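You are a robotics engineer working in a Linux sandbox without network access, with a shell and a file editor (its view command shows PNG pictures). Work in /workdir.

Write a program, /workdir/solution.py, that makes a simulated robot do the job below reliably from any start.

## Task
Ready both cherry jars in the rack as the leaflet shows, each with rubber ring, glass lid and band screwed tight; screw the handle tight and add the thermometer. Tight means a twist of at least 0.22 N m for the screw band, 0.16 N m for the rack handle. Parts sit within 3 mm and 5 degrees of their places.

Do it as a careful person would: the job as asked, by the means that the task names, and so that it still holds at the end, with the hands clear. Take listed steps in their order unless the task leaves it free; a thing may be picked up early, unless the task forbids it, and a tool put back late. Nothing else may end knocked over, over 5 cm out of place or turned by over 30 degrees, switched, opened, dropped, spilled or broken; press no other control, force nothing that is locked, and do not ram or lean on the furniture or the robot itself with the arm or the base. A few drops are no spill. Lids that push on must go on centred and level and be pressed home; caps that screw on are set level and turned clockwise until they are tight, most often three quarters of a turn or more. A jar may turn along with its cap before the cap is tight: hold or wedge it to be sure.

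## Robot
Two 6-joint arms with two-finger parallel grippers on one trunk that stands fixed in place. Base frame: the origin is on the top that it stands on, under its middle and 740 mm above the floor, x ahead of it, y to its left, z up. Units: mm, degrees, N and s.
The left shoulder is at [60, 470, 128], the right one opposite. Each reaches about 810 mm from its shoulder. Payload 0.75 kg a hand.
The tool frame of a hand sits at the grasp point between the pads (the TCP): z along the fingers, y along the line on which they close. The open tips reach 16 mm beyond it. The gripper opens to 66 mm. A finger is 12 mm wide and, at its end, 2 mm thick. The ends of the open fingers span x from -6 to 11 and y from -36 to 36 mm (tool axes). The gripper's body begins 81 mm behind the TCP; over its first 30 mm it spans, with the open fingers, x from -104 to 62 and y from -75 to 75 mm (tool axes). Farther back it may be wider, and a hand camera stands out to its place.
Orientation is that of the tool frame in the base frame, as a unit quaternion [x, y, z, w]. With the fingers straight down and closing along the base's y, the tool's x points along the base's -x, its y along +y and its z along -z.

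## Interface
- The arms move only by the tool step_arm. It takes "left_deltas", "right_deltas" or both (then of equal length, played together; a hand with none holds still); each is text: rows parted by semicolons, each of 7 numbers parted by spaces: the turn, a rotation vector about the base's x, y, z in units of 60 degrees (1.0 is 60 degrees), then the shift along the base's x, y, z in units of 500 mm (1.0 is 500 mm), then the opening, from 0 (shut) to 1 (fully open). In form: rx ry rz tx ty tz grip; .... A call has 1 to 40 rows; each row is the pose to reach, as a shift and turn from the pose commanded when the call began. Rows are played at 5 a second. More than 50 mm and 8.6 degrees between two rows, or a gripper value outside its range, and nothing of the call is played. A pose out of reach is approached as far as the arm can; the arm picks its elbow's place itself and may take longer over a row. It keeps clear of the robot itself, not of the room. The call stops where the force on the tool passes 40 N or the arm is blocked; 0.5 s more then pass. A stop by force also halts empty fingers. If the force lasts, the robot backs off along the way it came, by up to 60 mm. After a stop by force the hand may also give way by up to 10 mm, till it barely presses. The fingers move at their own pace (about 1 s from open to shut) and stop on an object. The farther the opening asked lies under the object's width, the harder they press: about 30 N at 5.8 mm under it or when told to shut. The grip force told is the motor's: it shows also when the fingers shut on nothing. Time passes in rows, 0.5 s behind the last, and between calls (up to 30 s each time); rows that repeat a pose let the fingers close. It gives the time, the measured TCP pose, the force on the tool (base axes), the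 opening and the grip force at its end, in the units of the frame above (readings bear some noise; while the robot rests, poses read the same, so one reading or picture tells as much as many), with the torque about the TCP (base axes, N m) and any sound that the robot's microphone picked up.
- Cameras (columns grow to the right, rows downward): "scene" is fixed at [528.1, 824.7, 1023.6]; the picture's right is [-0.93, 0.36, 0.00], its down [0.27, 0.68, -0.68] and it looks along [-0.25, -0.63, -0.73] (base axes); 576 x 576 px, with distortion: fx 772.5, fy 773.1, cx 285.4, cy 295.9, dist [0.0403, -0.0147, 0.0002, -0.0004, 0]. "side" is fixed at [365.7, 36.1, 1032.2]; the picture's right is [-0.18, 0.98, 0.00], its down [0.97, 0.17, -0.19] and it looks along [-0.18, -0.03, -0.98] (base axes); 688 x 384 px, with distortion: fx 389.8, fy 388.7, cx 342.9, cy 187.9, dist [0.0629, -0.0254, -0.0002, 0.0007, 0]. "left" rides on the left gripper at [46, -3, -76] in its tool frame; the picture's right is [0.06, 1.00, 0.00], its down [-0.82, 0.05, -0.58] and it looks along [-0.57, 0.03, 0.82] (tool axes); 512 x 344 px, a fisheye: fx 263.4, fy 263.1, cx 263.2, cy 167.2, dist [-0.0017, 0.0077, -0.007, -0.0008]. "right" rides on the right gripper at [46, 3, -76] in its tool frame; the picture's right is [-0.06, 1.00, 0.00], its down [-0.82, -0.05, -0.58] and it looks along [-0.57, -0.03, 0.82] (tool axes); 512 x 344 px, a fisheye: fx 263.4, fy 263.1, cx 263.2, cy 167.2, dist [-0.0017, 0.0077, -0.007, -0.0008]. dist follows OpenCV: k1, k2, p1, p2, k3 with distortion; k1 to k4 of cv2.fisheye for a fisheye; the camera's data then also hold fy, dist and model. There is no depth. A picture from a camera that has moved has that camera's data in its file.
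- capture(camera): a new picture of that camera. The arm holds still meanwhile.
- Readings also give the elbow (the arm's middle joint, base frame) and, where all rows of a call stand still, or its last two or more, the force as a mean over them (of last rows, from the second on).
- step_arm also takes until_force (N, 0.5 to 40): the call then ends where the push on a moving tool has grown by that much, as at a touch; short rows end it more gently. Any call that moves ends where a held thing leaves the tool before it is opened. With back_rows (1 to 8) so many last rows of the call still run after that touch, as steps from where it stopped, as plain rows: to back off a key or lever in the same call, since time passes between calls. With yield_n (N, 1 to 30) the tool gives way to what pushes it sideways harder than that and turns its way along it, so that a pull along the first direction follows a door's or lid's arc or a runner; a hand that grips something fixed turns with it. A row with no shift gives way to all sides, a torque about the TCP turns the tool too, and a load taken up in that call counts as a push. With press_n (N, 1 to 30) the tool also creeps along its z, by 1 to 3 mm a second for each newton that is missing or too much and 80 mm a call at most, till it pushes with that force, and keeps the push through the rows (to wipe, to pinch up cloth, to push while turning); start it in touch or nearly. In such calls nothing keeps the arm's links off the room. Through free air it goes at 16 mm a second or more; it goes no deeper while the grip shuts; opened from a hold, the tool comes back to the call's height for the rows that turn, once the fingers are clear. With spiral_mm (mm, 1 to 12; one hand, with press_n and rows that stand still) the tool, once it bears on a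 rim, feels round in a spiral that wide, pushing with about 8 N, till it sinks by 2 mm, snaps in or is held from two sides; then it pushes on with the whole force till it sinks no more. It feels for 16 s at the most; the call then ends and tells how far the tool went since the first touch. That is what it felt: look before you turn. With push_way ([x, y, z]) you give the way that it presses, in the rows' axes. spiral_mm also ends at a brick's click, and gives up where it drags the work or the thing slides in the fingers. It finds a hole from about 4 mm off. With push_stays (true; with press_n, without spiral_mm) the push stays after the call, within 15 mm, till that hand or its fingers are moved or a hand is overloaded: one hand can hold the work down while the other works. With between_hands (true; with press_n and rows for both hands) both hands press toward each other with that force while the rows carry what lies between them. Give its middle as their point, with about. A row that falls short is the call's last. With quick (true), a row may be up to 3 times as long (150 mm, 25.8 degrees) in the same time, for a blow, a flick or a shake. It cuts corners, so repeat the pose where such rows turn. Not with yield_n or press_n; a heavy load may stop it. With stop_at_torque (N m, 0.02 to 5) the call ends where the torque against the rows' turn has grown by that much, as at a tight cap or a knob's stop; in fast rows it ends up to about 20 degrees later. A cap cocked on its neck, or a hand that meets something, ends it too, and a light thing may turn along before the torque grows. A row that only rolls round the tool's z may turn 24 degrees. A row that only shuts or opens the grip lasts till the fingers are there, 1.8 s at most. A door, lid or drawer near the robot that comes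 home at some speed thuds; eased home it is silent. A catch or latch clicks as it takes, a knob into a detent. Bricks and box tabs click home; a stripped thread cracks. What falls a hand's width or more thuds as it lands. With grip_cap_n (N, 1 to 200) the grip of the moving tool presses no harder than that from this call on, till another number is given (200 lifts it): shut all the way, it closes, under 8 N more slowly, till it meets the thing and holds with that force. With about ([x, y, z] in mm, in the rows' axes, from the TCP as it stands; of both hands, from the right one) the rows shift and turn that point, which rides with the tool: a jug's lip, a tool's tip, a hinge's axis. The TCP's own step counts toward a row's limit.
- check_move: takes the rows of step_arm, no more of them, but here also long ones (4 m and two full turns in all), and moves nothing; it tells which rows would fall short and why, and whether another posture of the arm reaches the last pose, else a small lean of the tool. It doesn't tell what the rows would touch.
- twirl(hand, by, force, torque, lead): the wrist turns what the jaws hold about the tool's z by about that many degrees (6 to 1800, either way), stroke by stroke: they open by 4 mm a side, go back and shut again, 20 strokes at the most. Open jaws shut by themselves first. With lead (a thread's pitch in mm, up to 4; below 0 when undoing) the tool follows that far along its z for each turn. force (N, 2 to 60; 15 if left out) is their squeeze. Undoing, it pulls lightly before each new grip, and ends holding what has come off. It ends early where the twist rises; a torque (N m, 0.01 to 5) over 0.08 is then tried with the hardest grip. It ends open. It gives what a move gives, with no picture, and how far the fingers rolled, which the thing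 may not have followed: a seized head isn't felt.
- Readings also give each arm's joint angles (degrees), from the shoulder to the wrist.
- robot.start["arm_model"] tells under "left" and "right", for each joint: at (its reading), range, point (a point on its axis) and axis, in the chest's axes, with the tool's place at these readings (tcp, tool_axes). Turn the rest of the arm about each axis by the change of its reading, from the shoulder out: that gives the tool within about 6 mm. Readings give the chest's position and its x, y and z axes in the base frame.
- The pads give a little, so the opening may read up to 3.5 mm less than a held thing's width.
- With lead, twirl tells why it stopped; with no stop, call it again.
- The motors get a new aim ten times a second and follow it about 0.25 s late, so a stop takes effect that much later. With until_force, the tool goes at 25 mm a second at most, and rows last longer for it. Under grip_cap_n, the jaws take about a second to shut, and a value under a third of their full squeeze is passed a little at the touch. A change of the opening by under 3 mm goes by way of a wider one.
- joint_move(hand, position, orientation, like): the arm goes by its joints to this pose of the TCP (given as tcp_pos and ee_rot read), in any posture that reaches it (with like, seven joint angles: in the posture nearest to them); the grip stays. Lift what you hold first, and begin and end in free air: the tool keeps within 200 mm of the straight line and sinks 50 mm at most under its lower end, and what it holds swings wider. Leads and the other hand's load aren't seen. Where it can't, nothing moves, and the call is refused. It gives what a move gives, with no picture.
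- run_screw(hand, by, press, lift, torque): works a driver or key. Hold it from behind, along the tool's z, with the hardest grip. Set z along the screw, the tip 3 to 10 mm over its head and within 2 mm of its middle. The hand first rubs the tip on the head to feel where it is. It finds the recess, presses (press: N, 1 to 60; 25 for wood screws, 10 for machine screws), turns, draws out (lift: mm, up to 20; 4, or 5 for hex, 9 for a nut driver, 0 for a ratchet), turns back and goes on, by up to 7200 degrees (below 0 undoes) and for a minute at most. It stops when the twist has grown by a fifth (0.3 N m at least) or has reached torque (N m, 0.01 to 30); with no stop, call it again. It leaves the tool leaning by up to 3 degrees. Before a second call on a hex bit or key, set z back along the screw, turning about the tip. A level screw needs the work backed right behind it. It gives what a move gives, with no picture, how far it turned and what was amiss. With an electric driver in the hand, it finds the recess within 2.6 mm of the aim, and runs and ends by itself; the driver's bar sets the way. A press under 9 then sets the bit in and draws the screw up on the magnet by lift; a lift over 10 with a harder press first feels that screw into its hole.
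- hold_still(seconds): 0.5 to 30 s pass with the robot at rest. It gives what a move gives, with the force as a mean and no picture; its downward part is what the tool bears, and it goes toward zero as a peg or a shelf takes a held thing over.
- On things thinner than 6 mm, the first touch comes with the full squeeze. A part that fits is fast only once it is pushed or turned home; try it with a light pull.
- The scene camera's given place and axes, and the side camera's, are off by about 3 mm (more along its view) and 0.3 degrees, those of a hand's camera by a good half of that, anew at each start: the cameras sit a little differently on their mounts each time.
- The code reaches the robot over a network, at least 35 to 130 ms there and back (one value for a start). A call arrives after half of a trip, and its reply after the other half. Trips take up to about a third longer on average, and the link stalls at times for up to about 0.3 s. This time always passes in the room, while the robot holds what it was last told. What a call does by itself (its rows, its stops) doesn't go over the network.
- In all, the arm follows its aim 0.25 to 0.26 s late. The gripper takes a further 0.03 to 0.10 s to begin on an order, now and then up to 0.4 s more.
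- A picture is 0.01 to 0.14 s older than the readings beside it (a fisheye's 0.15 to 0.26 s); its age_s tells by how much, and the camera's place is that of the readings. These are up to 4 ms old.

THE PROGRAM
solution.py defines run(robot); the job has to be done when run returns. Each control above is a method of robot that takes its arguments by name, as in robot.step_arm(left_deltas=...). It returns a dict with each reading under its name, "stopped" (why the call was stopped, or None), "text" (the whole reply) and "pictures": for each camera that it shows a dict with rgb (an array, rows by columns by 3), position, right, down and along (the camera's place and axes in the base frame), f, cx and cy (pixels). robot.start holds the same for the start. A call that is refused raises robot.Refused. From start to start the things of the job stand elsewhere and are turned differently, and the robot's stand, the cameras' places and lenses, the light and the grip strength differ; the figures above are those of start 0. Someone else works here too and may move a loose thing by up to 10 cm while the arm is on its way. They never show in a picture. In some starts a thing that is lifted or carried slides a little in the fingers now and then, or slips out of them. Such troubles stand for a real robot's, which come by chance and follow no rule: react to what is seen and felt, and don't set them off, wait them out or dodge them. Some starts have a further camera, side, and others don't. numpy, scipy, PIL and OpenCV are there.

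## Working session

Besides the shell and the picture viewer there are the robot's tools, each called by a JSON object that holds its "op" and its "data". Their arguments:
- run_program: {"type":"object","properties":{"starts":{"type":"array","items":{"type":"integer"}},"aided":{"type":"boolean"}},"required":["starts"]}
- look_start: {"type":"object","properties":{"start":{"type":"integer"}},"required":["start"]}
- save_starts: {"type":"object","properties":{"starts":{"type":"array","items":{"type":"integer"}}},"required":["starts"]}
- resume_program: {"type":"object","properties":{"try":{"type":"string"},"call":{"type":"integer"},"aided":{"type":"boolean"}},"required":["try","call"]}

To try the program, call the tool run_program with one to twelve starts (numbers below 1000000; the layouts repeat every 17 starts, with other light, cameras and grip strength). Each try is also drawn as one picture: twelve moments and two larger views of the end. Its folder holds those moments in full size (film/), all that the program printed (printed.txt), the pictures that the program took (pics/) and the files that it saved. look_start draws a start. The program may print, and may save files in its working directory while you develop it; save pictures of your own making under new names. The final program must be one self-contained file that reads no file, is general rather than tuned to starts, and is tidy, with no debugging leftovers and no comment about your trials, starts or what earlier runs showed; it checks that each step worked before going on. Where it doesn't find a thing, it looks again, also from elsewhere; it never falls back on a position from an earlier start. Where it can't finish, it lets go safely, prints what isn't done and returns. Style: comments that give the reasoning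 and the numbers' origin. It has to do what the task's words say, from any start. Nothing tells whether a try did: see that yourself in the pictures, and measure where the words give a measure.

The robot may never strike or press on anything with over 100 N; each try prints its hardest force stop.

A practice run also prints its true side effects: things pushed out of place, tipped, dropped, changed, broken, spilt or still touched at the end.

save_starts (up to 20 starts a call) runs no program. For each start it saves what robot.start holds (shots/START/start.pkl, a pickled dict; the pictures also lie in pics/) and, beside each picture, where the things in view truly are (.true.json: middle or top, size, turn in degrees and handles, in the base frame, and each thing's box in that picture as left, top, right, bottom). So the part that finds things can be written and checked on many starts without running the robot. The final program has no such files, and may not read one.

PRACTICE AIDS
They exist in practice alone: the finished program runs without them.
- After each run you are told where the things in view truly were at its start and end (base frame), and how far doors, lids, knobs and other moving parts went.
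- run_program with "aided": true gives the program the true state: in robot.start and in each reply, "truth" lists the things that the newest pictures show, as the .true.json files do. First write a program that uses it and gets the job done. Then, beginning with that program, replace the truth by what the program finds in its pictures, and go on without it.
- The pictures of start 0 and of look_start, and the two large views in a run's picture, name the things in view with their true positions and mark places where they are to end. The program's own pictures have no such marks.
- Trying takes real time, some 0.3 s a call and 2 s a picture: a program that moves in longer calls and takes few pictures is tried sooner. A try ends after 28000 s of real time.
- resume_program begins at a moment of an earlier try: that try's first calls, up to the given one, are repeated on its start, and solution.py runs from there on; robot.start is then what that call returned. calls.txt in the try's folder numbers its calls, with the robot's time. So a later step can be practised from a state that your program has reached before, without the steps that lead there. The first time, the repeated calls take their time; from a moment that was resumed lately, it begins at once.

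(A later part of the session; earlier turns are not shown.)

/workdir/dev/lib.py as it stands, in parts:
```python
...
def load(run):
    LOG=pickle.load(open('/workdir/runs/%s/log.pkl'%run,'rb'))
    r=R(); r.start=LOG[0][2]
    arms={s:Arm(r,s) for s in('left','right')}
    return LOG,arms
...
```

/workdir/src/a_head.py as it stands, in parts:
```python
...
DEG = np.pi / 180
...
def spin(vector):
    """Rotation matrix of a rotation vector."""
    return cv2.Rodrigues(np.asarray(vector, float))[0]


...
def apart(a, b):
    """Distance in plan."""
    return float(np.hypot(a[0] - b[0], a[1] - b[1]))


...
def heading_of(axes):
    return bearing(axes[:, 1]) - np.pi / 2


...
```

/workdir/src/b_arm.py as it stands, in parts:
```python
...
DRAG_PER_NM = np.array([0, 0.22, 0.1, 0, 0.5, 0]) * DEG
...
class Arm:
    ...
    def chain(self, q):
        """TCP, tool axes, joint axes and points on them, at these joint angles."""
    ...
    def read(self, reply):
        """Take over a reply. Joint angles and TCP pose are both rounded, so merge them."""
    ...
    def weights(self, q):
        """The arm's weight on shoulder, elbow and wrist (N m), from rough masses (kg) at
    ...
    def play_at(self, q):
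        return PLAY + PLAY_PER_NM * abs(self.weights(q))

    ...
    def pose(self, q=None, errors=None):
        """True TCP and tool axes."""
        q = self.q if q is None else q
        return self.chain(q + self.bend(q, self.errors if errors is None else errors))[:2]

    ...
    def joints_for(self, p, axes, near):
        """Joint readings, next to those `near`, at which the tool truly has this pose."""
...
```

```bash
cd /workdir && awk '/##### fit screw band/{p=1} /##### handle onto/{p=0} p' runs/025_start92/dev.txt | grep -v -e '   lower' | sed 's/r rack.*| w band/... w band/' | cut -c1-170 | head -120
```

```text
361 ##### fit screw band second cup t 524.5
361 ===== screw band second cup right 75.31 6.0
368 locate jar [0.97 0.11 1.19] 0.62 ('off', array([ 4.6, -0. ,  1.2]), [8.0, 114.0], 'tilt', 0)
368 pick screw band [181.66 106.23   0.1 ] heading 78
376 close [182.47 106.58  -1.83] [-0.03 -0.02  0.7 ] 0.86 ('off', array([ 3.5,  0.6, -1.7]), [0.0, 29.0], 'tilt', 0)
383 gripped 53.1 [ 0.14 -1.38 -2.06] turn [0.69 0.06 0.02]
389 in hand [ 1.77 -0.   25.93] [ 0.28 -0.   -1.03] top [ 0.41  0.13 -1.05] tilt 0.76 0.79 ('off', array([4.3, 0.2, 0.3]), [131.0, 161.0], 'tilt', 1)
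389 locate jar [0.1  0.08 1.46] 0.76 ('off', array([4.7, 0. , 1.5]), [8.0, 114.0], 'tilt', 0)
401 inserted screw band [ 0.13 -0.47 -0.39] [ 1.  -0.2  5.8] ([145.0, -133.0, 114.0], [100.0, 129.0], 1, 78.0)
403 in hand [ 1.91  0.01 26.06] [0.13 0.02 0.13] top [0.36 0.01 0.1 ] tilt 0.93 0.8 ('off', array([4.6, 0.5, 0.5]), [100.0, 129.0], 'tilt', 1)
403 highest 0.32 [ 0.08 -0.59 -0.62] ... w band [145, -133, 114] y79.0 t1 | handle [52, 183, 88] y109.0 t0
407 SITS screw band [ 0.25 -0.31 -0.51] tilt 0.62 0.95 True ('off', array([4.1, 0.9, 0.1]), [100.0, 128.0], 'tilt', 0)
407 ##### fit screw band first cup t 593.4
407 ===== screw band first cup left -77.69 0.0
414 locate jar [-1.13  0.03  1.19] 0.81 ('off', array([3.7, 1.4, 1.2]), [8.0, 114.0], 'tilt', 0)
414 pick screw band [142.04 199.81  -1.59] heading -25
422 close [141.72 201.3    1.  ] [-0.34 -0.05  1.27] 0.69 ('off', array([1.7, 0.3, 1.1]), [0.0, 29.0], 'tilt', 0)
428 gripped 52.8 [ 0.46 -0.4  -0.6 ] turn [-0.32  0.23  0.54]
434 in hand [ 1.11  0.11 28.12] [ 0.05  0.11 -0.28] top [ 0.14 -0.12 -0.28] tilt 0.52 0.82 ('off', array([2.5, 0.5, 1. ]), [130.0, 159.0], 'tilt', 0)
434 locate jar [-0.02 -0.93  0.31] 0.82 ('off', array([3.7, 0.5, 0.3]), [8.0, 114.0], 'tilt', 0)
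444 inserted screw band [-0.05  0.51 -0.18] [ 1.  -5.7  7.6] ([158.0, -2.0, 114.0], [100.0, 129.0], 0, 41.0)
446 in hand [ 1.03  0.18 28.56] [-0.07  0.07  0.44] top [-0.26  0.    0.44] tilt 0.25 0.93 ('off', array([3.6, 1. , 0.4]), [100.0, 129.0], 'tilt', 0)
446 highest -0.09 [ 0.03  0.45 -0.71] ... w band [158, -2, 114] y41.0 t0 | handle [52, 183, 88] y109.0 t0
450 SITS screw band [-0.46  0.36  0.16] tilt 0.42 0.97 True ('off', array([3.3, 0.9, 0.8]), [100.0, 128.0], 'tilt', 0)
450 ##### first band tight t 656.8
450 ##### tighten first cup t 656.8
450 ===== hold left first cup merit 16 heading -132 lean 84 roll -54 right roll 20 lean 0 stroke 100
455 rack_in [(array([66.,  0.]), array([ 150.87, -134.1 ])), (array([-66.,   0.]), array([ 150.87, -134.1 ])), (array([  0. , -43.3]), array([198.86, -69.61])), (array([ 
455 RACK [155.21 -67.63] -273.39 moved [ 0.08 -0.44] 2.29 r rack [152, -67, 22] y84.0 t0 | e
464 holds 57.0 [ 1.61 -0.57  0.07] [-1.2  6.4  4.2]
469 locate screw band [ 2.73 -0.23 -0.69] 0.96 ('off', array([ 3.8,  0. , -0. ]), [100.0, 129.0], 'tilt', 0)
477 gripped 52.5 [ 0.26  0.48 -1.86] turn [ 0.15 -0.27  0.26]
478   wind 76 twist 0.04 [ 2.6  4.8 10.4] 52.5 [0.34 0.34 0.07]
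479   wind 52 twist 0.02 [1.6 3.7 8.7] 52.5 [0.39 0.4  0.06]
480   wind 28 twist 0.04 [ 1.1 -0.7  1.8] 52.5 [0.66 0.06 0.29]
481   wind 4 twist 0.02 [ 2.  -0.9  1. ] 52.5 [0.51 0.02 0.37]
482   wind 0 twist 0.01 [ 1.2 -4.3 -0.5] 52.5 [0.5  0.01 0.39]
486 locate screw band [ 0.25 -0.4  -0.84] 0.96 ('off', array([ 4.1,  0.6, -0.4]), [99.0, 128.0], 'tilt', 0)
486 stroke ... w band [158, -3, 113] y-58.0 t0 | handle [52, 183, 88] y109.0 t0
489 gripped 53.1 [ 0.65 -0.69 -1.55] turn [-1.04  0.06  0.11]
490   wind 76 twist 0.05 [ 0.6 -1.1  7.2] 53.1 [ 0.02 -0.65 -0.  ]
491   wind 52 twist 0.06 [-2.2 -6.1  2.4] 53.1 [-0.3  -0.33  0.01]
492   wind 28 twist 0.06 [ 0.4  3.2 12.4] 53.1 [-0.53  0.19 -0.06]
493   wind 4 twist 0.05 [ 0.8  3.3 12.1] 53.1 [-0.83  0.54 -0.18]
494   wind 0 twist 0.06 [-0.3  2.9  7.7] 53.1 [-0.76  0.48 -0.12]
498 locate screw band [ 0.26  0.03 -0.7 ] 0.95 ('off', array([ 3.4,  0.7, -0.4]), [98.0, 126.0], 'tilt', 0)
498 stroke ... w band [159, -3, 112] y-158.0 t0 | handle [52, 183, 88] y109.0 t0
501 gripped 52.5 [ 0.62 -2.09 -3.07] turn [-1.23  0.29 -0.25]
502   wind 76 twist 0.06 [-1.4 -9.  -0.6] 52.5 [-0.72 -1.95  0.3 ]
503   wind 52 twist 0.06 [-1.  -3.6  5.2] 52.5 [-1.76 -1.2   0.21]
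504   wind 28 twist 0.03 [-1.7 -3.4  6.3] 52.5 [-2.02 -0.41  0.33]
505   wind 4 twist 0.07 [-1.   1.6 13.6] 52.5 [-2.05  0.85  0.28]
506   wind 0 twist 0.04 [-1.1  2.5 12.3] 52.5 [-1.93  0.84  0.35]
510 locate screw band [ 0.31  0.17 -0.72] 0.93 ('off', array([ 3.7,  0.8, -0.6]), [97.0, 125.0], 'tilt', 0)
510 stroke ... w band [159, -3, 111] y103.0 t0 | handle [52, 183, 88] y109.0 t0
514 gripped 52.8 [ 0.08 -0.62 -0.85] turn [-0.62  0.6   0.06]
515   wind 76 twist 0.05 [-0.3  3.6 11.9] 52.8 [-0.16 -0.55 -0.06]
516   wind 52 twist 0.03 [ 0.8  6.  11.5] 52.8 [-0.25 -0.35 -0.  ]
517   wind 28 twist 0.03 [0.6 5.7 9.2] 52.8 [-0.43 -0.13  0.01]
518   wind 4 twist 0.03 [-0.4  3.1  7.4] 52.8 [-0.57  0.22  0.1 ]
519   wind 0 twist 0.04 [0.1 2.6 9.4] 52.8 [-0.55  0.37  0.09]
523 locate screw band [-0.1  -0.12 -0.71] 0.95 ('off', array([ 3.6,  0.7, -0.7]), [95.0, 124.0], 'tilt', 0)
523 stroke ... w band [159, -3, 110] y3.0 t0 | handle [52, 183, 88] y109.0 t0
526 gripped 52.8 [ 0.38 -1.83 -1.53] turn [-1.07  0.38  0.08]
527   wind 76 twist 0.05 [-2.9 -8.5  0.7] 52.8 [-0.14 -1.74  0.19]
528   wind 52 twist 0.04 [ -3.  -11.1   1.4] 52.8 [-1.16 -1.18  0.29]
529   wind 28 twist 0.07 [-1.1  0.6 12.1] 52.8 [-1.61 -0.29  0.25]
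530   wind 4 twist 0.01 [-1.3  2.2 12.3] 52.8 [-1.54  0.95  0.29]
531   wind 0 twist 0.02 [-2.2  0.4 10.2] 52.8 [-1.51  1.17  0.35]
535 locate screw band [ 0.41 -0.04 -0.44] 0.93 ('off', array([ 4. ,  0.6, -0.6]), [94.0, 123.0], 'tilt', 0)
535 stroke ... w band [159, -3, 109] y-97.0 t0 | handle [52, 183, 88] y109.0 t0
539 gripped 52.5 [ 0.07 -0.52  0.01] turn [-0.44  0.53 -0.19]
540   wind 92 twist 0.04 [0.  2.8 7.7] 52.5 [-0.01 -0.38 -0.01]
541   wind 84 twist 0.06 [-0.3  3.4  8.7] 52.5 [-0.2  -0.35  0.01]
542   wind 76 twist 0.05 [-1.1 -4.6  4.6] 52.5 [-0.26 -0.24  0.12]
543   wind 68 twist 0.04 [-1.7 -5.   4.6] 52.5 [-0.46 -0.22  0.11]
544   wind 60 twist 0.06 [ 0.4 -2.   5. ] 52.5 [-0.47 -0.32 -0.01]
548   wind 52 twist 0.19 [-2.2 -4.6  2.9] 52.5 [-0.23 -0.25  0.04]
552   wind 49 twist 0.28 [ 0.1 -1.9  5.1] 52.5 [-0.13 -0.13 -0.05]
556   wind 46 twist 0.40 [-1.  -0.9  5.5] 52.5 [-0.05  0.13 -0.12]
558 TIGHT 0.02 0.4 6.46 ... w band [159, -3, 108] y-147.0 t0 | handle [52, 183, 88] y109.0 t0
563 ##### second band tight t 828.0
563 ##### tighten second cup t 828.0
563 ===== hold left second cup merit 6 heading -150 lean 78 roll -69 right roll -10 lean 0 stroke 70
568 rack_in [(array([66.,  0.]), array([ 151.03, -135.84])), (array([-66.,   0.]), array([ 150.05, -133.69])), (array([  0. , -43.3]), array([197.94, -69.87])), (array([ 
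568 RACK [154.47 -67.49] -273.61 moved [-4.61  0.75] -0.22 r rack [152, -67, 22] y84.0 t0 | e
577 holds 57.3 [-1.17 -2.41  7.71] [ 4.  -6.7  0.1]
581 locate screw band [-0.57 -2.23  0.93] 0.94 ('off', array([3.7, 0.4, 0.6]), [100.0, 130.0], 'tilt', 1)
588 gripped 52.8 [ 0.17 -0.28 -0.88] turn [-0.45  0.13 -0.31]
589   wind 46 twist 0.06 [-0.7  0.6  3.8] 52.8 [-0.23 -0.07 -0.23]
590   wind 22 twist 0.06 [-0.7  1.1  3.8] 52.8 [-0.47  0.38 -0.3 ]
591   wind 0 twist 0.08 [0.5 2.8 4.2] 52.8 [-0.24  0.74 -0.16]
595 locate screw band [ 0.02 -0.07  1.99] 0.91 ('off', array([3.8, 0.3, 0.8]), [101.0, 130.0], 'tilt', 1)
595 stroke ... w band [159, -4, 108] y-147.0 t0 | handle [52, 183, 88] y109.0 t0
601 gripped 52.5 [-0.06 -0.15 -0.48] turn [ 0.09  0.63 -0.57]
602   wind 46 twist 0.09 [0.7 1.1 4.3] 52.5 [-0.64  0.24 -0.4 ]
603   wind 22 twist 0.07 [0.2 4.9 5.9] 52.5 [-0.33  0.81 -1.38]
604   wind 0 twist 0.00 [0.3 4.7 6.5] 52.5 [ 0.06  1.27 -1.3 ]
608 locate screw band [0.63 0.45 2.39] 0.93 ('off', array([4.4, 0.8, 0.4]), [101.0, 130.0], 'tilt', 0)
608 stroke ... w band [159, -4, 108] y-146.0 t0 | handle [52, 183, 88] y109.0 t0
612 gripped 52.5 [ 0.3  -0.88  0.19] turn [-0.35  0.19 -0.13]
613   wind 46 twist 0.02 [-1.1  2.2  4.3] 52.5 [ 0.04 -0.59  0.13]
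614   wind 22 twist 0.03 [-1.4  1.6  4.5] 52.5 [ 0.12  0.07 -0.14]
615   wind 0 twist 0.09 [0.  3.1 5.6] 52.5 [ 0.21  0.84 -0.28]
619 locate screw band [0.71 0.15 3.44] 0.92 ('off', array([ 4.1, -0.1,  0.6]), [101.0, 130.0], 'tilt', 0)
619 stroke ... w band [159, -4, 108] y-146.0 t0 | handle [52, 183, 88] y109.0 t0
625 gripped 52.5 [ 0.71  0.87 -0.62] turn [ 0.05  0.6  -0.3 ]
626   wind 46 twist 0.04 [0.9 3.9 5.5] 52.5 [ 0.82  0.99 -0.89]
627   wind 22 twist 0.07 [1.8 4.7 4.9] 52.5 [ 0.88  0.71 -1.15]
628   wind 0 twist 0.01 [1.9 5.6 4.8] 52.5 [ 0.89  0.61 -1.36]
632 locate screw band [0.08 0.5  3.16] 0.94 ('off', array([4.2, 0.4, 0.5]), [100.0, 129.0], 'tilt', 1)
632 stroke ... w band [159, -4, 108] y-146.0 t0 | handle [52, 183, 88] y109.0 t0
639 gripped 52.5 [ 0.31  0.78 -0.94] turn [ 0.05  0.41 -0.46]
640   wind 46 twist 0.06 [1.5 5.3 6.9] 52.5 [ 0.52  0.66 -0.97]
641   wind 22 twist 0.05 [1.8 5.1 6.6] 52.5 [ 0.5   0.54 -1.39]
642   wind 0 twist 0.05 [2.7 3.9 4.4] 52.5 [ 0.49  0.36 -1.48]
646 locate screw band [-0.27 -0.07  3.33] 0.93 ('off', array([ 3.9,  0.4, -0.1]), [99.0, 129.0], 'tilt', 1)
646 stroke ... w band [159, -4, 108] y-146.0 t0 | handle [52, 183, 88] y109.0 t0
651 gripped 52.8 [ 0.1  -0.53 -1.63] turn [-0.4   0.03  0.52]
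655   wind 46 twist 0.85 [0.  1.7 4.4] 52.5 [-0.56  0.54 -0.01]
```

```bash
cd /workdir && awk '$1>=651 && $1<=665' runs/025_start92/dev.txt | cut -c1-420; echo; for s in 38 37; do awk '$1>=769 && $1<=824' runs/025_start$s/dev.txt | grep -e wind -e TEXT | cut -c1-200|head; done; cat > dev/t2.py <<'E'
from lib import *
def hand(run,a,b,names):
    LOG,arms=load(run); E,rack=pickle.load(open('/workdir/runs/%s/cal.pkl'%run,'rb'))
    for k in arms: arms[k].errors=E[k]
    for i in range(a,b):
        n,k,o=LOG[i]
        if 'left_tcp_pos' in o:
            for x in arms.values(): x.read(o)
        side=[s for s in arms if s+'_deltas' in k]
        if side:
            x=arms[side[0]]; p,A=x.pose(); s='%s p %s h %.1f tiltvec %s F %s T %s open %.1f'%(side[0][0],p.round(1),heading_of(A)/DEG,(A[:2,2]/DEG).round(1),x.force,x.torque,x.opening)
        else: s=n
        T=[(t['name'][-6:],t['centre'],t['foot_top_z'],t['tilt'],t['yaw']) for t in (o.get('truth') or []) if t['name'] in names]
        print(i,s,T if n=='capture' or names[0]=='rack handle' else '')
if __name__=='__main__': hand(sys.argv[1],int(sys.argv[2]),int(sys.argv[3]),sys.argv[4].split(','))
E
cd dev; python3 t2.py 025_start38 812 825 'rack handle' | cut -c1-230;  python3 t2.py 025_start37 766 779 'rack handle' | cut -c1-230
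```

```text
651 gripped 52.8 [ 0.1  -0.53 -1.63] turn [-0.4   0.03  0.52]
655   wind 46 twist 0.85 [0.  1.7 4.4] 52.5 [-0.56  0.54 -0.01]
657 TIGHT 0.05 0.85 4.36 r rack [153, -69, 22] y85.0 t0 | erries [159, -4, 61] y53.0 t0 | r ring [159, -4, 106] y166.0 t0 | ss lid [146, -135, 118] y136.0 t1 | erries [147, -135, 64] y123.0 t1 | r ring [147, -135, 109] y145.0 t1 | ss lid [159, -5, 114] y44.0 t0 | w band [146, -135, 113] y74.0 t1 | w band [159, -4, 108] y-146.0 t0 | handle [52, 183, 88] y109.0 t0
661 ##### handle onto its stud t 979.7
661 ===== rack handle stud left -80.0 6.0

812 l p [209.9 -14.2 170. ] h -72.7 tiltvec [-0.9 -1. ] F [  1.8 -11.1   2.2] T [ 0.16  0.12 -0.01] open 30.5 [('handle', [214.0, -13.0, 99.0], [17.0, 180.0], 0, 47.0)]
813 l p [210.  -14.4 170. ] h -72.7 tiltvec [-0.8 -1.3] F [  1.5 -11.    6.6] T [ 0.28  0.11 -0.03] open 30.5 [('handle', [214.0, -13.0, 99.0], [17.0, 180.0], 0, 47.0)]
814 l p [210.  -14.1 170. ] h -72.7 tiltvec [-0.7 -1.7] F [  1.7 -10.1   8.7] T [0.32 0.12 0.  ] open 30.5 [('handle', [214.0, -13.0, 99.0], [17.0, 180.0], 0, 47.0)]
815 l p [210.  -14.1 170.1] h -72.7 tiltvec [-0.7 -1.7] F [-0.8  0.7 -1.6] T [-0.19 -0.02  0.03] open 30.5 [('handle', [214.0, -13.0, 99.0], [17.0, 180.0], 0, 47.0)]
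816 l p [210.2 -14.2 170.1] h -72.7 tiltvec [-0.7 -1.7] F [-1.1  0.2 -2.3] T [-0.13 -0.04  0.03] open 30.5 [('handle', [214.0, -13.0, 99.0], [17.0, 180.0], 0, 47.0)]
817 capture [('handle', [214.0, -13.0, 99.0], [17.0, 180.0], 0, 47.0)]
818 l p [210.7 -13.3 172. ] h -84.4 tiltvec [-1.2 -1.7] F [-3.6  8.1 -4.1] T [-0.22 -0.06  0.06] open 30.5 [('handle', [214.0, -12.0, 101.0], [19.0, 183.0], 0, 36.0)]
819 l p [211.8 -13.2 176.4] h -96.2 tiltvec [-1.3 -1.8] F [-3.5 10.9 -4.4] T [-0.21 -0.05  0.02] open 30.5 [('handle', [216.0, -13.0, 105.0], [23.0, 187.0], 1, 24.0)]
820 l p [212.4 -13.4 175.9] h -108.6 tiltvec [-1.6 -1.6] F [-4.7 10.1 -3.1] T [-0.26 -0.11  0.01] open 30.5 [('handle', [216.0, -13.0, 105.0], [23.0, 186.0], 1, 11.0)]
821 l p [212.8 -13.4 175.2] h -108.6 tiltvec [-1.6 -1.5] F [-2.9 11.2 -3.2] T [-0.18 -0.12  0.  ] open 42.6 [('handle', [219.0, -13.0, 104.0], [22.0, 186.0], 3, 9.0)]
822 l p [213.1 -14.  216.3] h -108.9 tiltvec [-1.6 -2. ] F [-3.9 10.6 -5. ] T [-0.2  -0.11  0.03] open 42.6 [('handle', [245.0, 18.0, 87.0], [6.0, 167.0], 34, 1.0)]
823 l p [213.1 -14.1 216.5] h -108.9 tiltvec [-1.6 -2. ] F [-4.1 10.7 -5.2] T [-0.14 -0.13  0.01] open 42.6 [('handle', [290.0, 30.0, 16.0], [-6.0, 37.0], 90, 131.0)]
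824 capture [('handle', [290.0, 30.0, 16.0], [-6.0, 37.0], 90, 131.0)]
766 l p [186.7 -31.2 170.2] h -75.3 tiltvec [-1.  -0.1] F [  2.4 -13.5   2.7] T [ 0.31  0.01 -0.02] open 30.4 [('handle', [185.0, -28.0, 99.0], [17.0, 181.0], 0, 122.0)]
767 l p [186.7 -30.9 170. ] h -75.2 tiltvec [-1.1 -0.3] F [ 1.7 -3.8 -1. ] T [ 0.01 -0.07 -0.01] open 30.4 [('handle', [185.0, -28.0, 99.0], [17.0, 181.0], 0, 122.0)]
768 l p [186.7 -31.2 170. ] h -75.2 tiltvec [-1.  -0.6] F [  3.3 -12.8   7.4] T [ 0.31 -0.01  0.04] open 30.4 [('handle', [185.0, -28.0, 99.0], [17.0, 181.0], 1, 122.0)]
769 l p [186.8 -31.2 170. ] h -75.2 tiltvec [-1.  -0.6] F [  3.1 -12.6   4.1] T [ 0.1  -0.05  0.  ] open 30.4 [('handle', [185.0, -28.0, 99.0], [17.0, 181.0], 1, 122.0)]
770 l p [186.7 -31.1 170. ] h -75.2 tiltvec [-1.1 -0.7] F [  2.8 -10.9   3.4] T [ 0.09 -0.04  0.02] open 30.4 [('handle', [185.0, -28.0, 99.0], [17.0, 181.0], 1, 122.0)]
771 capture [('handle', [185.0, -28.0, 99.0], [17.0, 181.0], 1, 122.0)]
772 l p [186.5 -30.  170.2] h -87.0 tiltvec [-1.2 -0.4] F [-0.9  4.4 -4.7] T [-0.28 -0.2   0.04] open 30.4 [('handle', [185.0, -27.0, 99.0], [17.0, 181.0], 0, 110.0)]
773 l p [186.4 -31.  174.8] h -98.9 tiltvec [-1.2 -0.8] F [-2.   7.8 -4.3] T [-0.13 -0.07  0.  ] open 30.4 [('handle', [185.0, -28.0, 104.0], [22.0, 185.0], 1, 98.0)]
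774 l p [186.6 -31.7 176.9] h -110.9 tiltvec [-1.1 -1. ] F [ 1.4 -5.1  2.8] T [0.2  0.12 0.05] open 30.4 [('handle', [185.0, -30.0, 106.0], [24.0, 188.0], 1, 86.0)]
775 l p [186.5 -31.7 176.8] h -110.9 tiltvec [-1.1 -1. ] F [ 0.2  0.4 -0.7] T [-0.04 -0.03  0.02] open 42.5 [('handle', [190.0, -55.0, 93.0], [10.0, 177.0], 21, 79.0)]
776 l p [186.4 -30.5 217.3] h -111.1 tiltvec [ 0.3 -6.3] F [-0.2  0.  -3.6] T [0.09 0.08 0.01] open 42.5 [('handle', [190.0, -55.0, 93.0], [10.0, 177.0], 21, 79.0)]
777 l p [186.5 -30.8 218.1] h -111.1 tiltvec [ 0.3 -6.4] F [ 0.  -0.7 -3.4] T [ 0.12  0.06 -0.03] open 42.5 [('handle', [190.0, -55.0, 93.0], [10.0, 177.0], 21, 79.0)]
778 capture [('handle', [190.0, -55.0, 93.0], [10.0, 177.0], 21, 79.0)]
```

```bash
cd /workdir && cat > dev/t3.py <<'E'
from lib import *
def track(run,side,a,b,names=()):
    LOG,arms=load(run); x=arms[side]
    p,A=x.chain(x.q)[:2]; qc=x.q.copy()
    for i,(n,k,o) in enumerate(LOG[:b]):
        if 'left_tcp_pos' in o: x.read(o)
        if side+'_deltas' in k:
            r=np.array(k[side+'_deltas'].split(';')[-1].split(),float); p=p+r[3:6]*500; A=spin(r[:3]*60*DEG)@A
            if o['stopped']: p,A=x.chain(x.q)[:2]
        if i>=a:
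            if side+'_deltas' in k:
                qc=x.joints_for(p,A,x.q); pm,Am=x.chain(x.q)[:2]
                print(i,'z %.1f'%pm[2],'cmd-meas',(p-pm).round(1),'q',(x.q/DEG).round(2),'lead',((qc-x.q+DRAG_PER_NM*x.weights(x.q))/x.play_at(x.q)).round(1),'F',x.force,'T',x.torque)
            T=[(t['name'][-6:],t['centre'],t['tilt'],t['yaw']) for t in (o.get('truth') or []) if t['name'] in names and apart(t['centre'],p)<50]
            if T: print('       ',T)
if __name__=='__main__': track(sys.argv[1],sys.argv[2],int(sys.argv[3]),int(sys.argv[4]),sys.argv[5].split(',') if len(sys.argv)>5 else ())
E
cd dev; python3 t3.py 025_start38 left 808 822 | cut -c1-230; echo; python3 t3.py 025_start37 left 764 776 | cut -c1-230; echo;  python3 t3.py 025_start92 right 639 659 'screw band,open jar of cherries,glass lid' | cut -c1-230
```

```text
808 z 172.0 cmd-meas [ 0.4  0.7 17.7] q [72.33 31.58 54.73  0.43 92.73 -2.34] lead [ 0.7 -0.3  0.5 -3.3 -1.4 -1.2] F [  4.2 -12.3   2.7] T [0.19 0.09 0.03]
809 z 170.8 cmd-meas [ 0.5  0.9 16.4] q [72.35 31.51 55.08  0.42 92.28 -2.33] lead [ 0.6 -0.2  0.7 -3.2 -1.3 -1.2] F [  3.8 -12.7   3.2] T [0.25 0.11 0.  ]
810 z 170.4 cmd-meas [ 0.7  0.7 14.2] q [72.34 31.37 55.4   0.49 92.   -2.34] lead [ 0.7 -0.1  1.1 -3.7 -2.4 -1.1] F [  3.5 -12.4   2.6] T [0.27 0.12 0.03]
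811 z 166.5 cmd-meas [ 2.5  0.7 15.3] q [72.49 31.15 56.52  0.59 91.03 -2.38] lead [-0.3  0.1 -0.1 -4.4  0.  -0.8] F [  1.7 -12.9   3.6] T [ 0.26 -0.41  0.09]
812 z 166.4 cmd-meas [ 2.6  0.1 12.1] q [72.43 31.04 56.72  0.7  90.92 -2.49] lead [ 0.   0.2  0.7 -5.2 -2.5 -0.2] F [  1.8 -11.1   2.2] T [ 0.16  0.12 -0.01]
813 z 166.4 cmd-meas [2.5 0.1 8.8] q [72.43 30.73 57.24  0.71 90.32 -2.5 ] lead [ 0.1  0.4  0.9 -5.3 -2.5 -0.1] F [  1.5 -11.    6.6] T [ 0.28  0.11 -0.03]
814 z 166.4 cmd-meas [ 2.6 -0.3  5.5] q [72.42 30.31 57.95  0.71 89.64 -2.5 ] lead [ 0.1  0.8  0.7 -5.3 -2.  -0. ] F [  1.7 -10.1   8.7] T [0.32 0.12 0.  ]
815 z 166.5 cmd-meas [ 2.6 -0.3  7.4] q [72.42 30.28 58.    0.71 89.61 -2.5 ] lead [ 0.1  0.8 -0.2 -5.3 -0.1 -0.1] F [-0.8  0.7 -1.6] T [-0.19 -0.02  0.03]
816 z 166.5 cmd-meas [ 2.4 -0.1  7.4] q [72.4  30.31 57.93  0.7  89.62 -2.51] lead [ 0.2  0.8 -0.  -5.2 -0.1 -0. ] F [-1.1  0.2 -2.3] T [-0.13 -0.04  0.03]
818 z 168.4 cmd-meas [ 2.5 -1.1  5.5] q [ 72.11  30.29  57.62   1.22  90.13 -14.48] lead [ 1.1  0.9  0.  -7.3 -1.5 -1. ] F [-3.6  8.1 -4.1] T [-0.22 -0.06  0.06]
819 z 172.8 cmd-meas [ 2.3 -1.7  0.2] q [ 71.97  30.4   56.6    1.27  91.01 -26.42] lead [ 0.9  1.2  1.1 -6.1 -4.3 -2.2] F [-3.5 10.9 -4.4] T [-0.21 -0.05  0.02]
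820 z 172.2 cmd-meas [ 2.1 -1.8 -0.8] q [ 71.81  30.74  56.13   1.53  91.4  -38.9 ] lead [ 1.1  1.2  1.6 -6.2 -5.5 -0.3] F [-4.7 10.1 -3.1] T [-0.26 -0.11  0.01]
821 z 171.6 cmd-meas [ 1.8 -1.9 -0.2] q [ 71.76  30.87  56.02   1.53  91.52 -39.  ] lead [ 1.3  1.1  1.8 -6.2 -6.   0.3] F [-2.9 11.2 -3.2] T [-0.18 -0.12  0.  ]

764 z 173.8 cmd-meas [ 0.3  1.9 14.8] q [75.27 34.71 49.   -0.12 98.19  2.18] lead [ 1.3 -0.4  2.1 -5.5 -3.   0.7] F [  4.1 -14.5   2.8] T [ 0.23  0.06 -0.01]
765 z 169.3 cmd-meas [ 0.6  1.3 16.7] q [75.29 34.59 50.08 -0.12 97.39  2.19] lead [ 1.2 -0.2  0.8 -5.5 -1.2  0.7] F [  2.8 -15.5   2.9] T [ 0.32 -0.34  0.01]
766 z 169.4 cmd-meas [ 0.7  1.4 13.4] q [75.3  34.52 50.19 -0.12 97.18  2.16] lead [ 1.1 -0.2  1.8 -5.5 -2.9  0.9] F [  2.4 -13.5   2.7] T [ 0.31  0.01 -0.02]
767 z 169.2 cmd-meas [ 0.8  0.9 10.3] q [75.26 34.27 50.66 -0.02 96.78  2.2 ] lead [ 1.4  0.1  2.1 -6.2 -3.7  0.7] F [ 1.7 -3.8 -1. ] T [ 0.01 -0.07 -0.01]
768 z 169.1 cmd-meas [0.8 0.9 7.1] q [75.24 34.02 51.08  0.04 96.28  2.2 ] lead [ 1.5  0.3  2.4 -6.6 -4.   0.8] F [  3.3 -12.8   7.4] T [ 0.31 -0.01  0.04]
769 z 169.1 cmd-meas [0.8 1.  9.1] q [75.24 34.01 51.1   0.02 96.28  2.2 ] lead [ 1.5  0.3  1.6 -6.5 -2.3  0.7] F [  3.1 -12.6   4.1] T [ 0.1  -0.05  0.  ]
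770 z 169.2 cmd-meas [0.8 0.9 9.1] q [75.21 33.96 51.18  0.1  96.22  2.19] lead [ 1.7  0.3  1.5 -7.  -2.   0.8] F [  2.8 -10.9   3.4] T [ 0.09 -0.04  0.02]
772 z 169.3 cmd-meas [ 1.  -0.4  8.9] q [75.2  33.94 51.18  0.1  96.53 -9.62] lead [ 2.1  0.4  1.1 -7.8 -3.1 -0.1] F [-0.9  4.4 -4.7] T [-0.28 -0.2   0.04]
773 z 173.9 cmd-meas [ 1.1 -0.5  4.4] q [ 75.19  33.97  50.26   0.22  97.08 -21.47] lead [ 2.5  0.6  2.1 -9.3 -5.1 -0.6] F [-2.   7.8 -4.3] T [-0.13 -0.07  0.  ]
774 z 176.0 cmd-meas [1.2 0.4 0.8] q [ 75.21  33.98  49.83   0.17  97.23 -33.51] lead [ 2.1  0.5  3.8 -8.8 -7.4 -0.6] F [ 1.4 -5.1  2.8] T [0.2  0.12 0.05]
775 z 175.9 cmd-meas [1.2 0.4 0.9] q [ 75.2   33.99  49.83   0.21  97.24 -33.51] lead [ 2.2  0.5  3.8 -9.1 -7.4 -0.5] F [ 0.2  0.4 -0.7] T [-0.04 -0.03  0.02]

639 z 125.2 cmd-meas [ 0.1  0.6 -5.5] q [ 74.62   1.91 107.77  -0.88  72.7   13.91] lead [ 1.7  2.   0.6 -3.5 -0.9  3.2] F [-0.4  0.2  2.5] T [ 0.06 -0.12  0.  ]
        [('ss lid', [147.0, -135.0, 118.0], 1, 136.0), ('erries', [147.0, -136.0, 65.0], 1, 123.0), ('w band', [147.0, -135.0, 115.0], 1, 162.0)]
640 z 123.9 cmd-meas [-0.2  0.4 -4.4] q [ 74.57   1.93 108.    -0.91  72.39  37.39] lead [0.2 1.9 0.5 0.2 0.1 3.7] F [1.5 5.3 6.9] T [-0.22 -0.21  0.07]
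        [('ss lid', [147.0, -135.0, 117.0], 0, 136.0), ('erries', [147.0, -135.0, 64.0], 0, 123.0), ('w band', [147.0, -135.0, 114.0], 0, 138.0)]
641 z 123.2 cmd-meas [-0.4  0.1 -3.4] q [ 74.54   1.9  108.19  -0.9   72.18  61.28] lead [-1.2  1.6  0.6  3.5 -0.   2. ] F [1.8 5.1 6.6] T [-0.19 -0.05  0.05]
        [('ss lid', [146.0, -135.0, 116.0], 0, 136.0), ('erries', [146.0, -135.0, 63.0], 0, 123.0), ('w band', [146.0, -135.0, 113.0], 0, 114.0)]
642 z 122.9 cmd-meas [-0.7  0.  -2.5] q [ 74.53   1.87 108.29  -0.9   72.11  83.29] lead [-2.2  1.3  1.1  6.  -1.4  0.4] F [2.7 3.9 4.4] T [-0.02 -0.15  0.06]
        [('ss lid', [146.0, -135.0, 116.0], 0, 136.0), ('erries', [146.0, -135.0, 63.0], 0, 123.0), ('w band', [146.0, -135.0, 112.0], 0, 92.0)]
643 z 121.9 cmd-meas [-0.1  1.  -1.6] q [ 74.51   1.88 108.48  -0.77  72.13  83.8 ] lead [-2.2  1.3  0.7  5.1 -1.5 -2.4] F [1.6 2.2 2.2] T [-0.07  0.02  0.03]
        [('ss lid', [146.0, -135.0, 117.0], 1, 136.0), ('erries', [146.0, -135.0, 64.0], 1, 123.0), ('w band', [146.0, -135.0, 113.0], 1, 92.0)]
644 z 144.6 cmd-meas [0.5 3.  5.3] q [ 74.87   0.59 105.5   -1.2   75.9   13.8 ] lead [ 2.4  0.4 -0.2 -4.3 -1.8  0. ] F [ 1.7  2.8 -1.7] T [-0.07  0.09 -0.02]
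        [('ss lid', [147.0, -135.0, 118.0], 1, 136.0), ('erries', [147.0, -136.0, 65.0], 1, 123.0), ('w band', [147.0, -135.0, 114.0], 1, 92.0)]
645 z 144.8 cmd-meas [0.5 2.8 5.2] q [ 74.88   0.58 105.47  -1.2   75.9   13.71] lead [ 2.4  0.4 -0.1 -4.3 -1.8  0.6] F [ 1.2  3.2 -1.8] T [-0.05  0.06 -0.02]
        [('ss lid', [147.0, -135.0, 118.0], 1, 136.0), ('erries', [147.0, -136.0, 65.0], 1, 123.0), ('w band', [147.0, -135.0, 114.0], 1, 92.0)]
        [('ss lid', [147.0, -135.0, 118.0], 1, 136.0), ('erries', [147.0, -136.0, 65.0], 1, 123.0), ('w band', [147.0, -135.0, 114.0], 1, 92.0)]
647 z 130.3 cmd-meas [ 0.1  1.7 -7.9] q [ 74.89   1.33 107.47  -1.3   73.8   13.21] lead [ 2.5  2.5  0.6 -4.4 -2.1  3.4] F [0.5 0.5 3.1] T [-0.15  0.03 -0.04]
        [('ss lid', [147.0, -135.0, 118.0], 1, 136.0), ('erries', [147.0, -136.0, 65.0], 1, 123.0), ('w band', [147.0, -135.0, 114.0], 1, 92.0)]
648 z 126.1 cmd-meas [-0.1  0.8 -6.7] q [ 74.9    1.99 107.5   -1.29  73.21  13.22] lead [ 2.4  2.   1.2 -4.3 -3.3  3.5] F [0.6 0.4 2.8] T [-0.16  0.09  0.  ]
        [('ss lid', [147.0, -135.0, 118.0], 1, 136.0), ('erries', [147.0, -136.0, 65.0], 1, 123.0), ('w band', [147.0, -135.0, 114.0], 1, 92.0)]
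649 z 124.9 cmd-meas [ 0.1  1.2 -6.4] q [ 74.9    1.96 107.79  -1.27  73.02  13.22] lead [ 2.4  2.1  0.9 -4.5 -2.6  3.5] F [0.6 0.5 2.8] T [-0.17  0.04 -0.01]
        [('ss lid', [147.0, -135.0, 118.0], 1, 136.0), ('erries', [147.0, -136.0, 65.0], 1, 123.0), ('w band', [147.0, -135.0, 114.0], 1, 92.0)]
650 z 123.8 cmd-meas [-0.2  1.4 -5.3] q [ 74.92   1.96 108.01  -1.39  72.75  13.4 ] lead [ 2.3  2.1  0.4 -3.6 -1.3  2.5] F [-0.1  0.9  4.8] T [-0.17 -0.15 -0.02]
        [('ss lid', [147.0, -135.0, 118.0], 1, 136.0), ('erries', [147.0, -135.0, 65.0], 1, 123.0), ('w band', [147.0, -135.0, 114.0], 1, 92.0)]
651 z 123.7 cmd-meas [-0.2  1.4 -5.2] q [ 74.92   1.97 108.01  -1.39  72.75  13.4 ] lead [ 2.3  2.1  0.4 -3.6 -1.3  2.5] F [-0.9  1.8  5.3] T [-0.22 -0.16 -0.01]
        [('ss lid', [147.0, -135.0, 118.0], 1, 136.0), ('erries', [147.0, -135.0, 65.0], 1, 123.0), ('w band', [147.0, -135.0, 114.0], 1, 92.0)]
652 z 123.7 cmd-meas [ 0.4  0.7 -5.3] q [ 75.3    1.98 108.02  -1.89  72.53  33.3 ] lead [-2.3  2.1  0.3  4.3 -0.  22.2] F [0.1 2.5 4.8] T [-0.45 -0.95  0.97]
        [('ss lid', [146.0, -135.0, 118.0], 0, 136.0), ('erries', [146.0, -135.0, 65.0], 0, 123.0), ('w band', [146.0, -135.0, 114.0], 0, 75.0)]
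653 z 123.6 cmd-meas [ 0.5  0.7 -5.2] q [ 75.31   1.98 108.04  -1.87  72.49  33.73] lead [-2.3  2.1  0.2  4.2  0.2 19.9] F [-0.7  2.4  5.2] T [-0.43 -0.73  0.87]
        [('ss lid', [146.0, -135.0, 118.0], 0, 136.0), ('erries', [146.0, -135.0, 64.0], 0, 123.0), ('w band', [146.0, -135.0, 114.0], 0, 75.0)]
654 z 123.4 cmd-meas [ 0.5  0.6 -5.1] q [ 75.31   1.97 108.08  -1.87  72.43  33.83] lead [-2.3  2.1  0.2  4.2  0.5 19.3] F [0.1 3.  5.3] T [-0.42 -0.74  0.86]
        [('ss lid', [146.0, -135.0, 118.0], 0, 136.0), ('erries', [146.0, -135.0, 64.0], 0, 123.0), ('w band', [146.0, -135.0, 113.0], 0, 74.0)]
655 z 123.5 cmd-meas [ 0.5  0.6 -5.1] q [ 75.31   1.96 108.08  -1.87  72.41  33.9 ] lead [-2.3  2.1  0.1  4.2  0.6 18.9] F [0.  1.7 4.4] T [-0.35 -0.67  0.83]
        [('ss lid', [146.0, -135.0, 118.0], 0, 136.0), ('erries', [146.0, -135.0, 64.0], 0, 123.0), ('w band', [146.0, -135.0, 113.0], 0, 74.0)]
656 z 123.3 cmd-meas [ 1.3  0.1 -4.9] q [ 75.3    1.97 108.1   -1.56  72.31  36.21] lead [-2.2  2.1  0.1  2.   1.1  6. ] F [-0.6  2.1  4.1] T [-0.13 -0.33  0.27]
        [('ss lid', [146.0, -135.0, 118.0], 1, 136.0), ('erries', [146.0, -135.0, 64.0], 1, 123.0), ('w band', [146.0, -135.0, 113.0], 1, 74.0)]
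657 z 153.6 cmd-meas [1.2 2.9 8.8] q [ 75.07   0.36 104.01  -1.39  77.92  37.22] lead [-0.8  0.4 -1.4  0.8  1.8  0.4] F [-0.5  0.3 -4.5] T [ 0.21 -0.08  0.02]
        [('ss lid', [146.0, -135.0, 118.0], 1, 136.0), ('erries', [147.0, -135.0, 64.0], 1, 123.0), ('w band', [146.0, -135.0, 113.0], 1, 74.0)]
658 z 216.2 cmd-meas [ 0.2 -0.1  7.7] q [75.04 -1.3  93.89 -1.39 89.72 37.09] lead [-0.7  0.1 -0.3  0.8  0.4  1.1] F [ 0.2  0.4 -4.4] T [ 0.15 -0.1  -0.02]
        [('ss lid', [146.0, -135.0, 118.0], 1, 136.0), ('erries', [147.0, -135.0, 65.0], 1, 123.0), ('w band', [146.0, -134.0, 114.0], 1, 74.0)]
```

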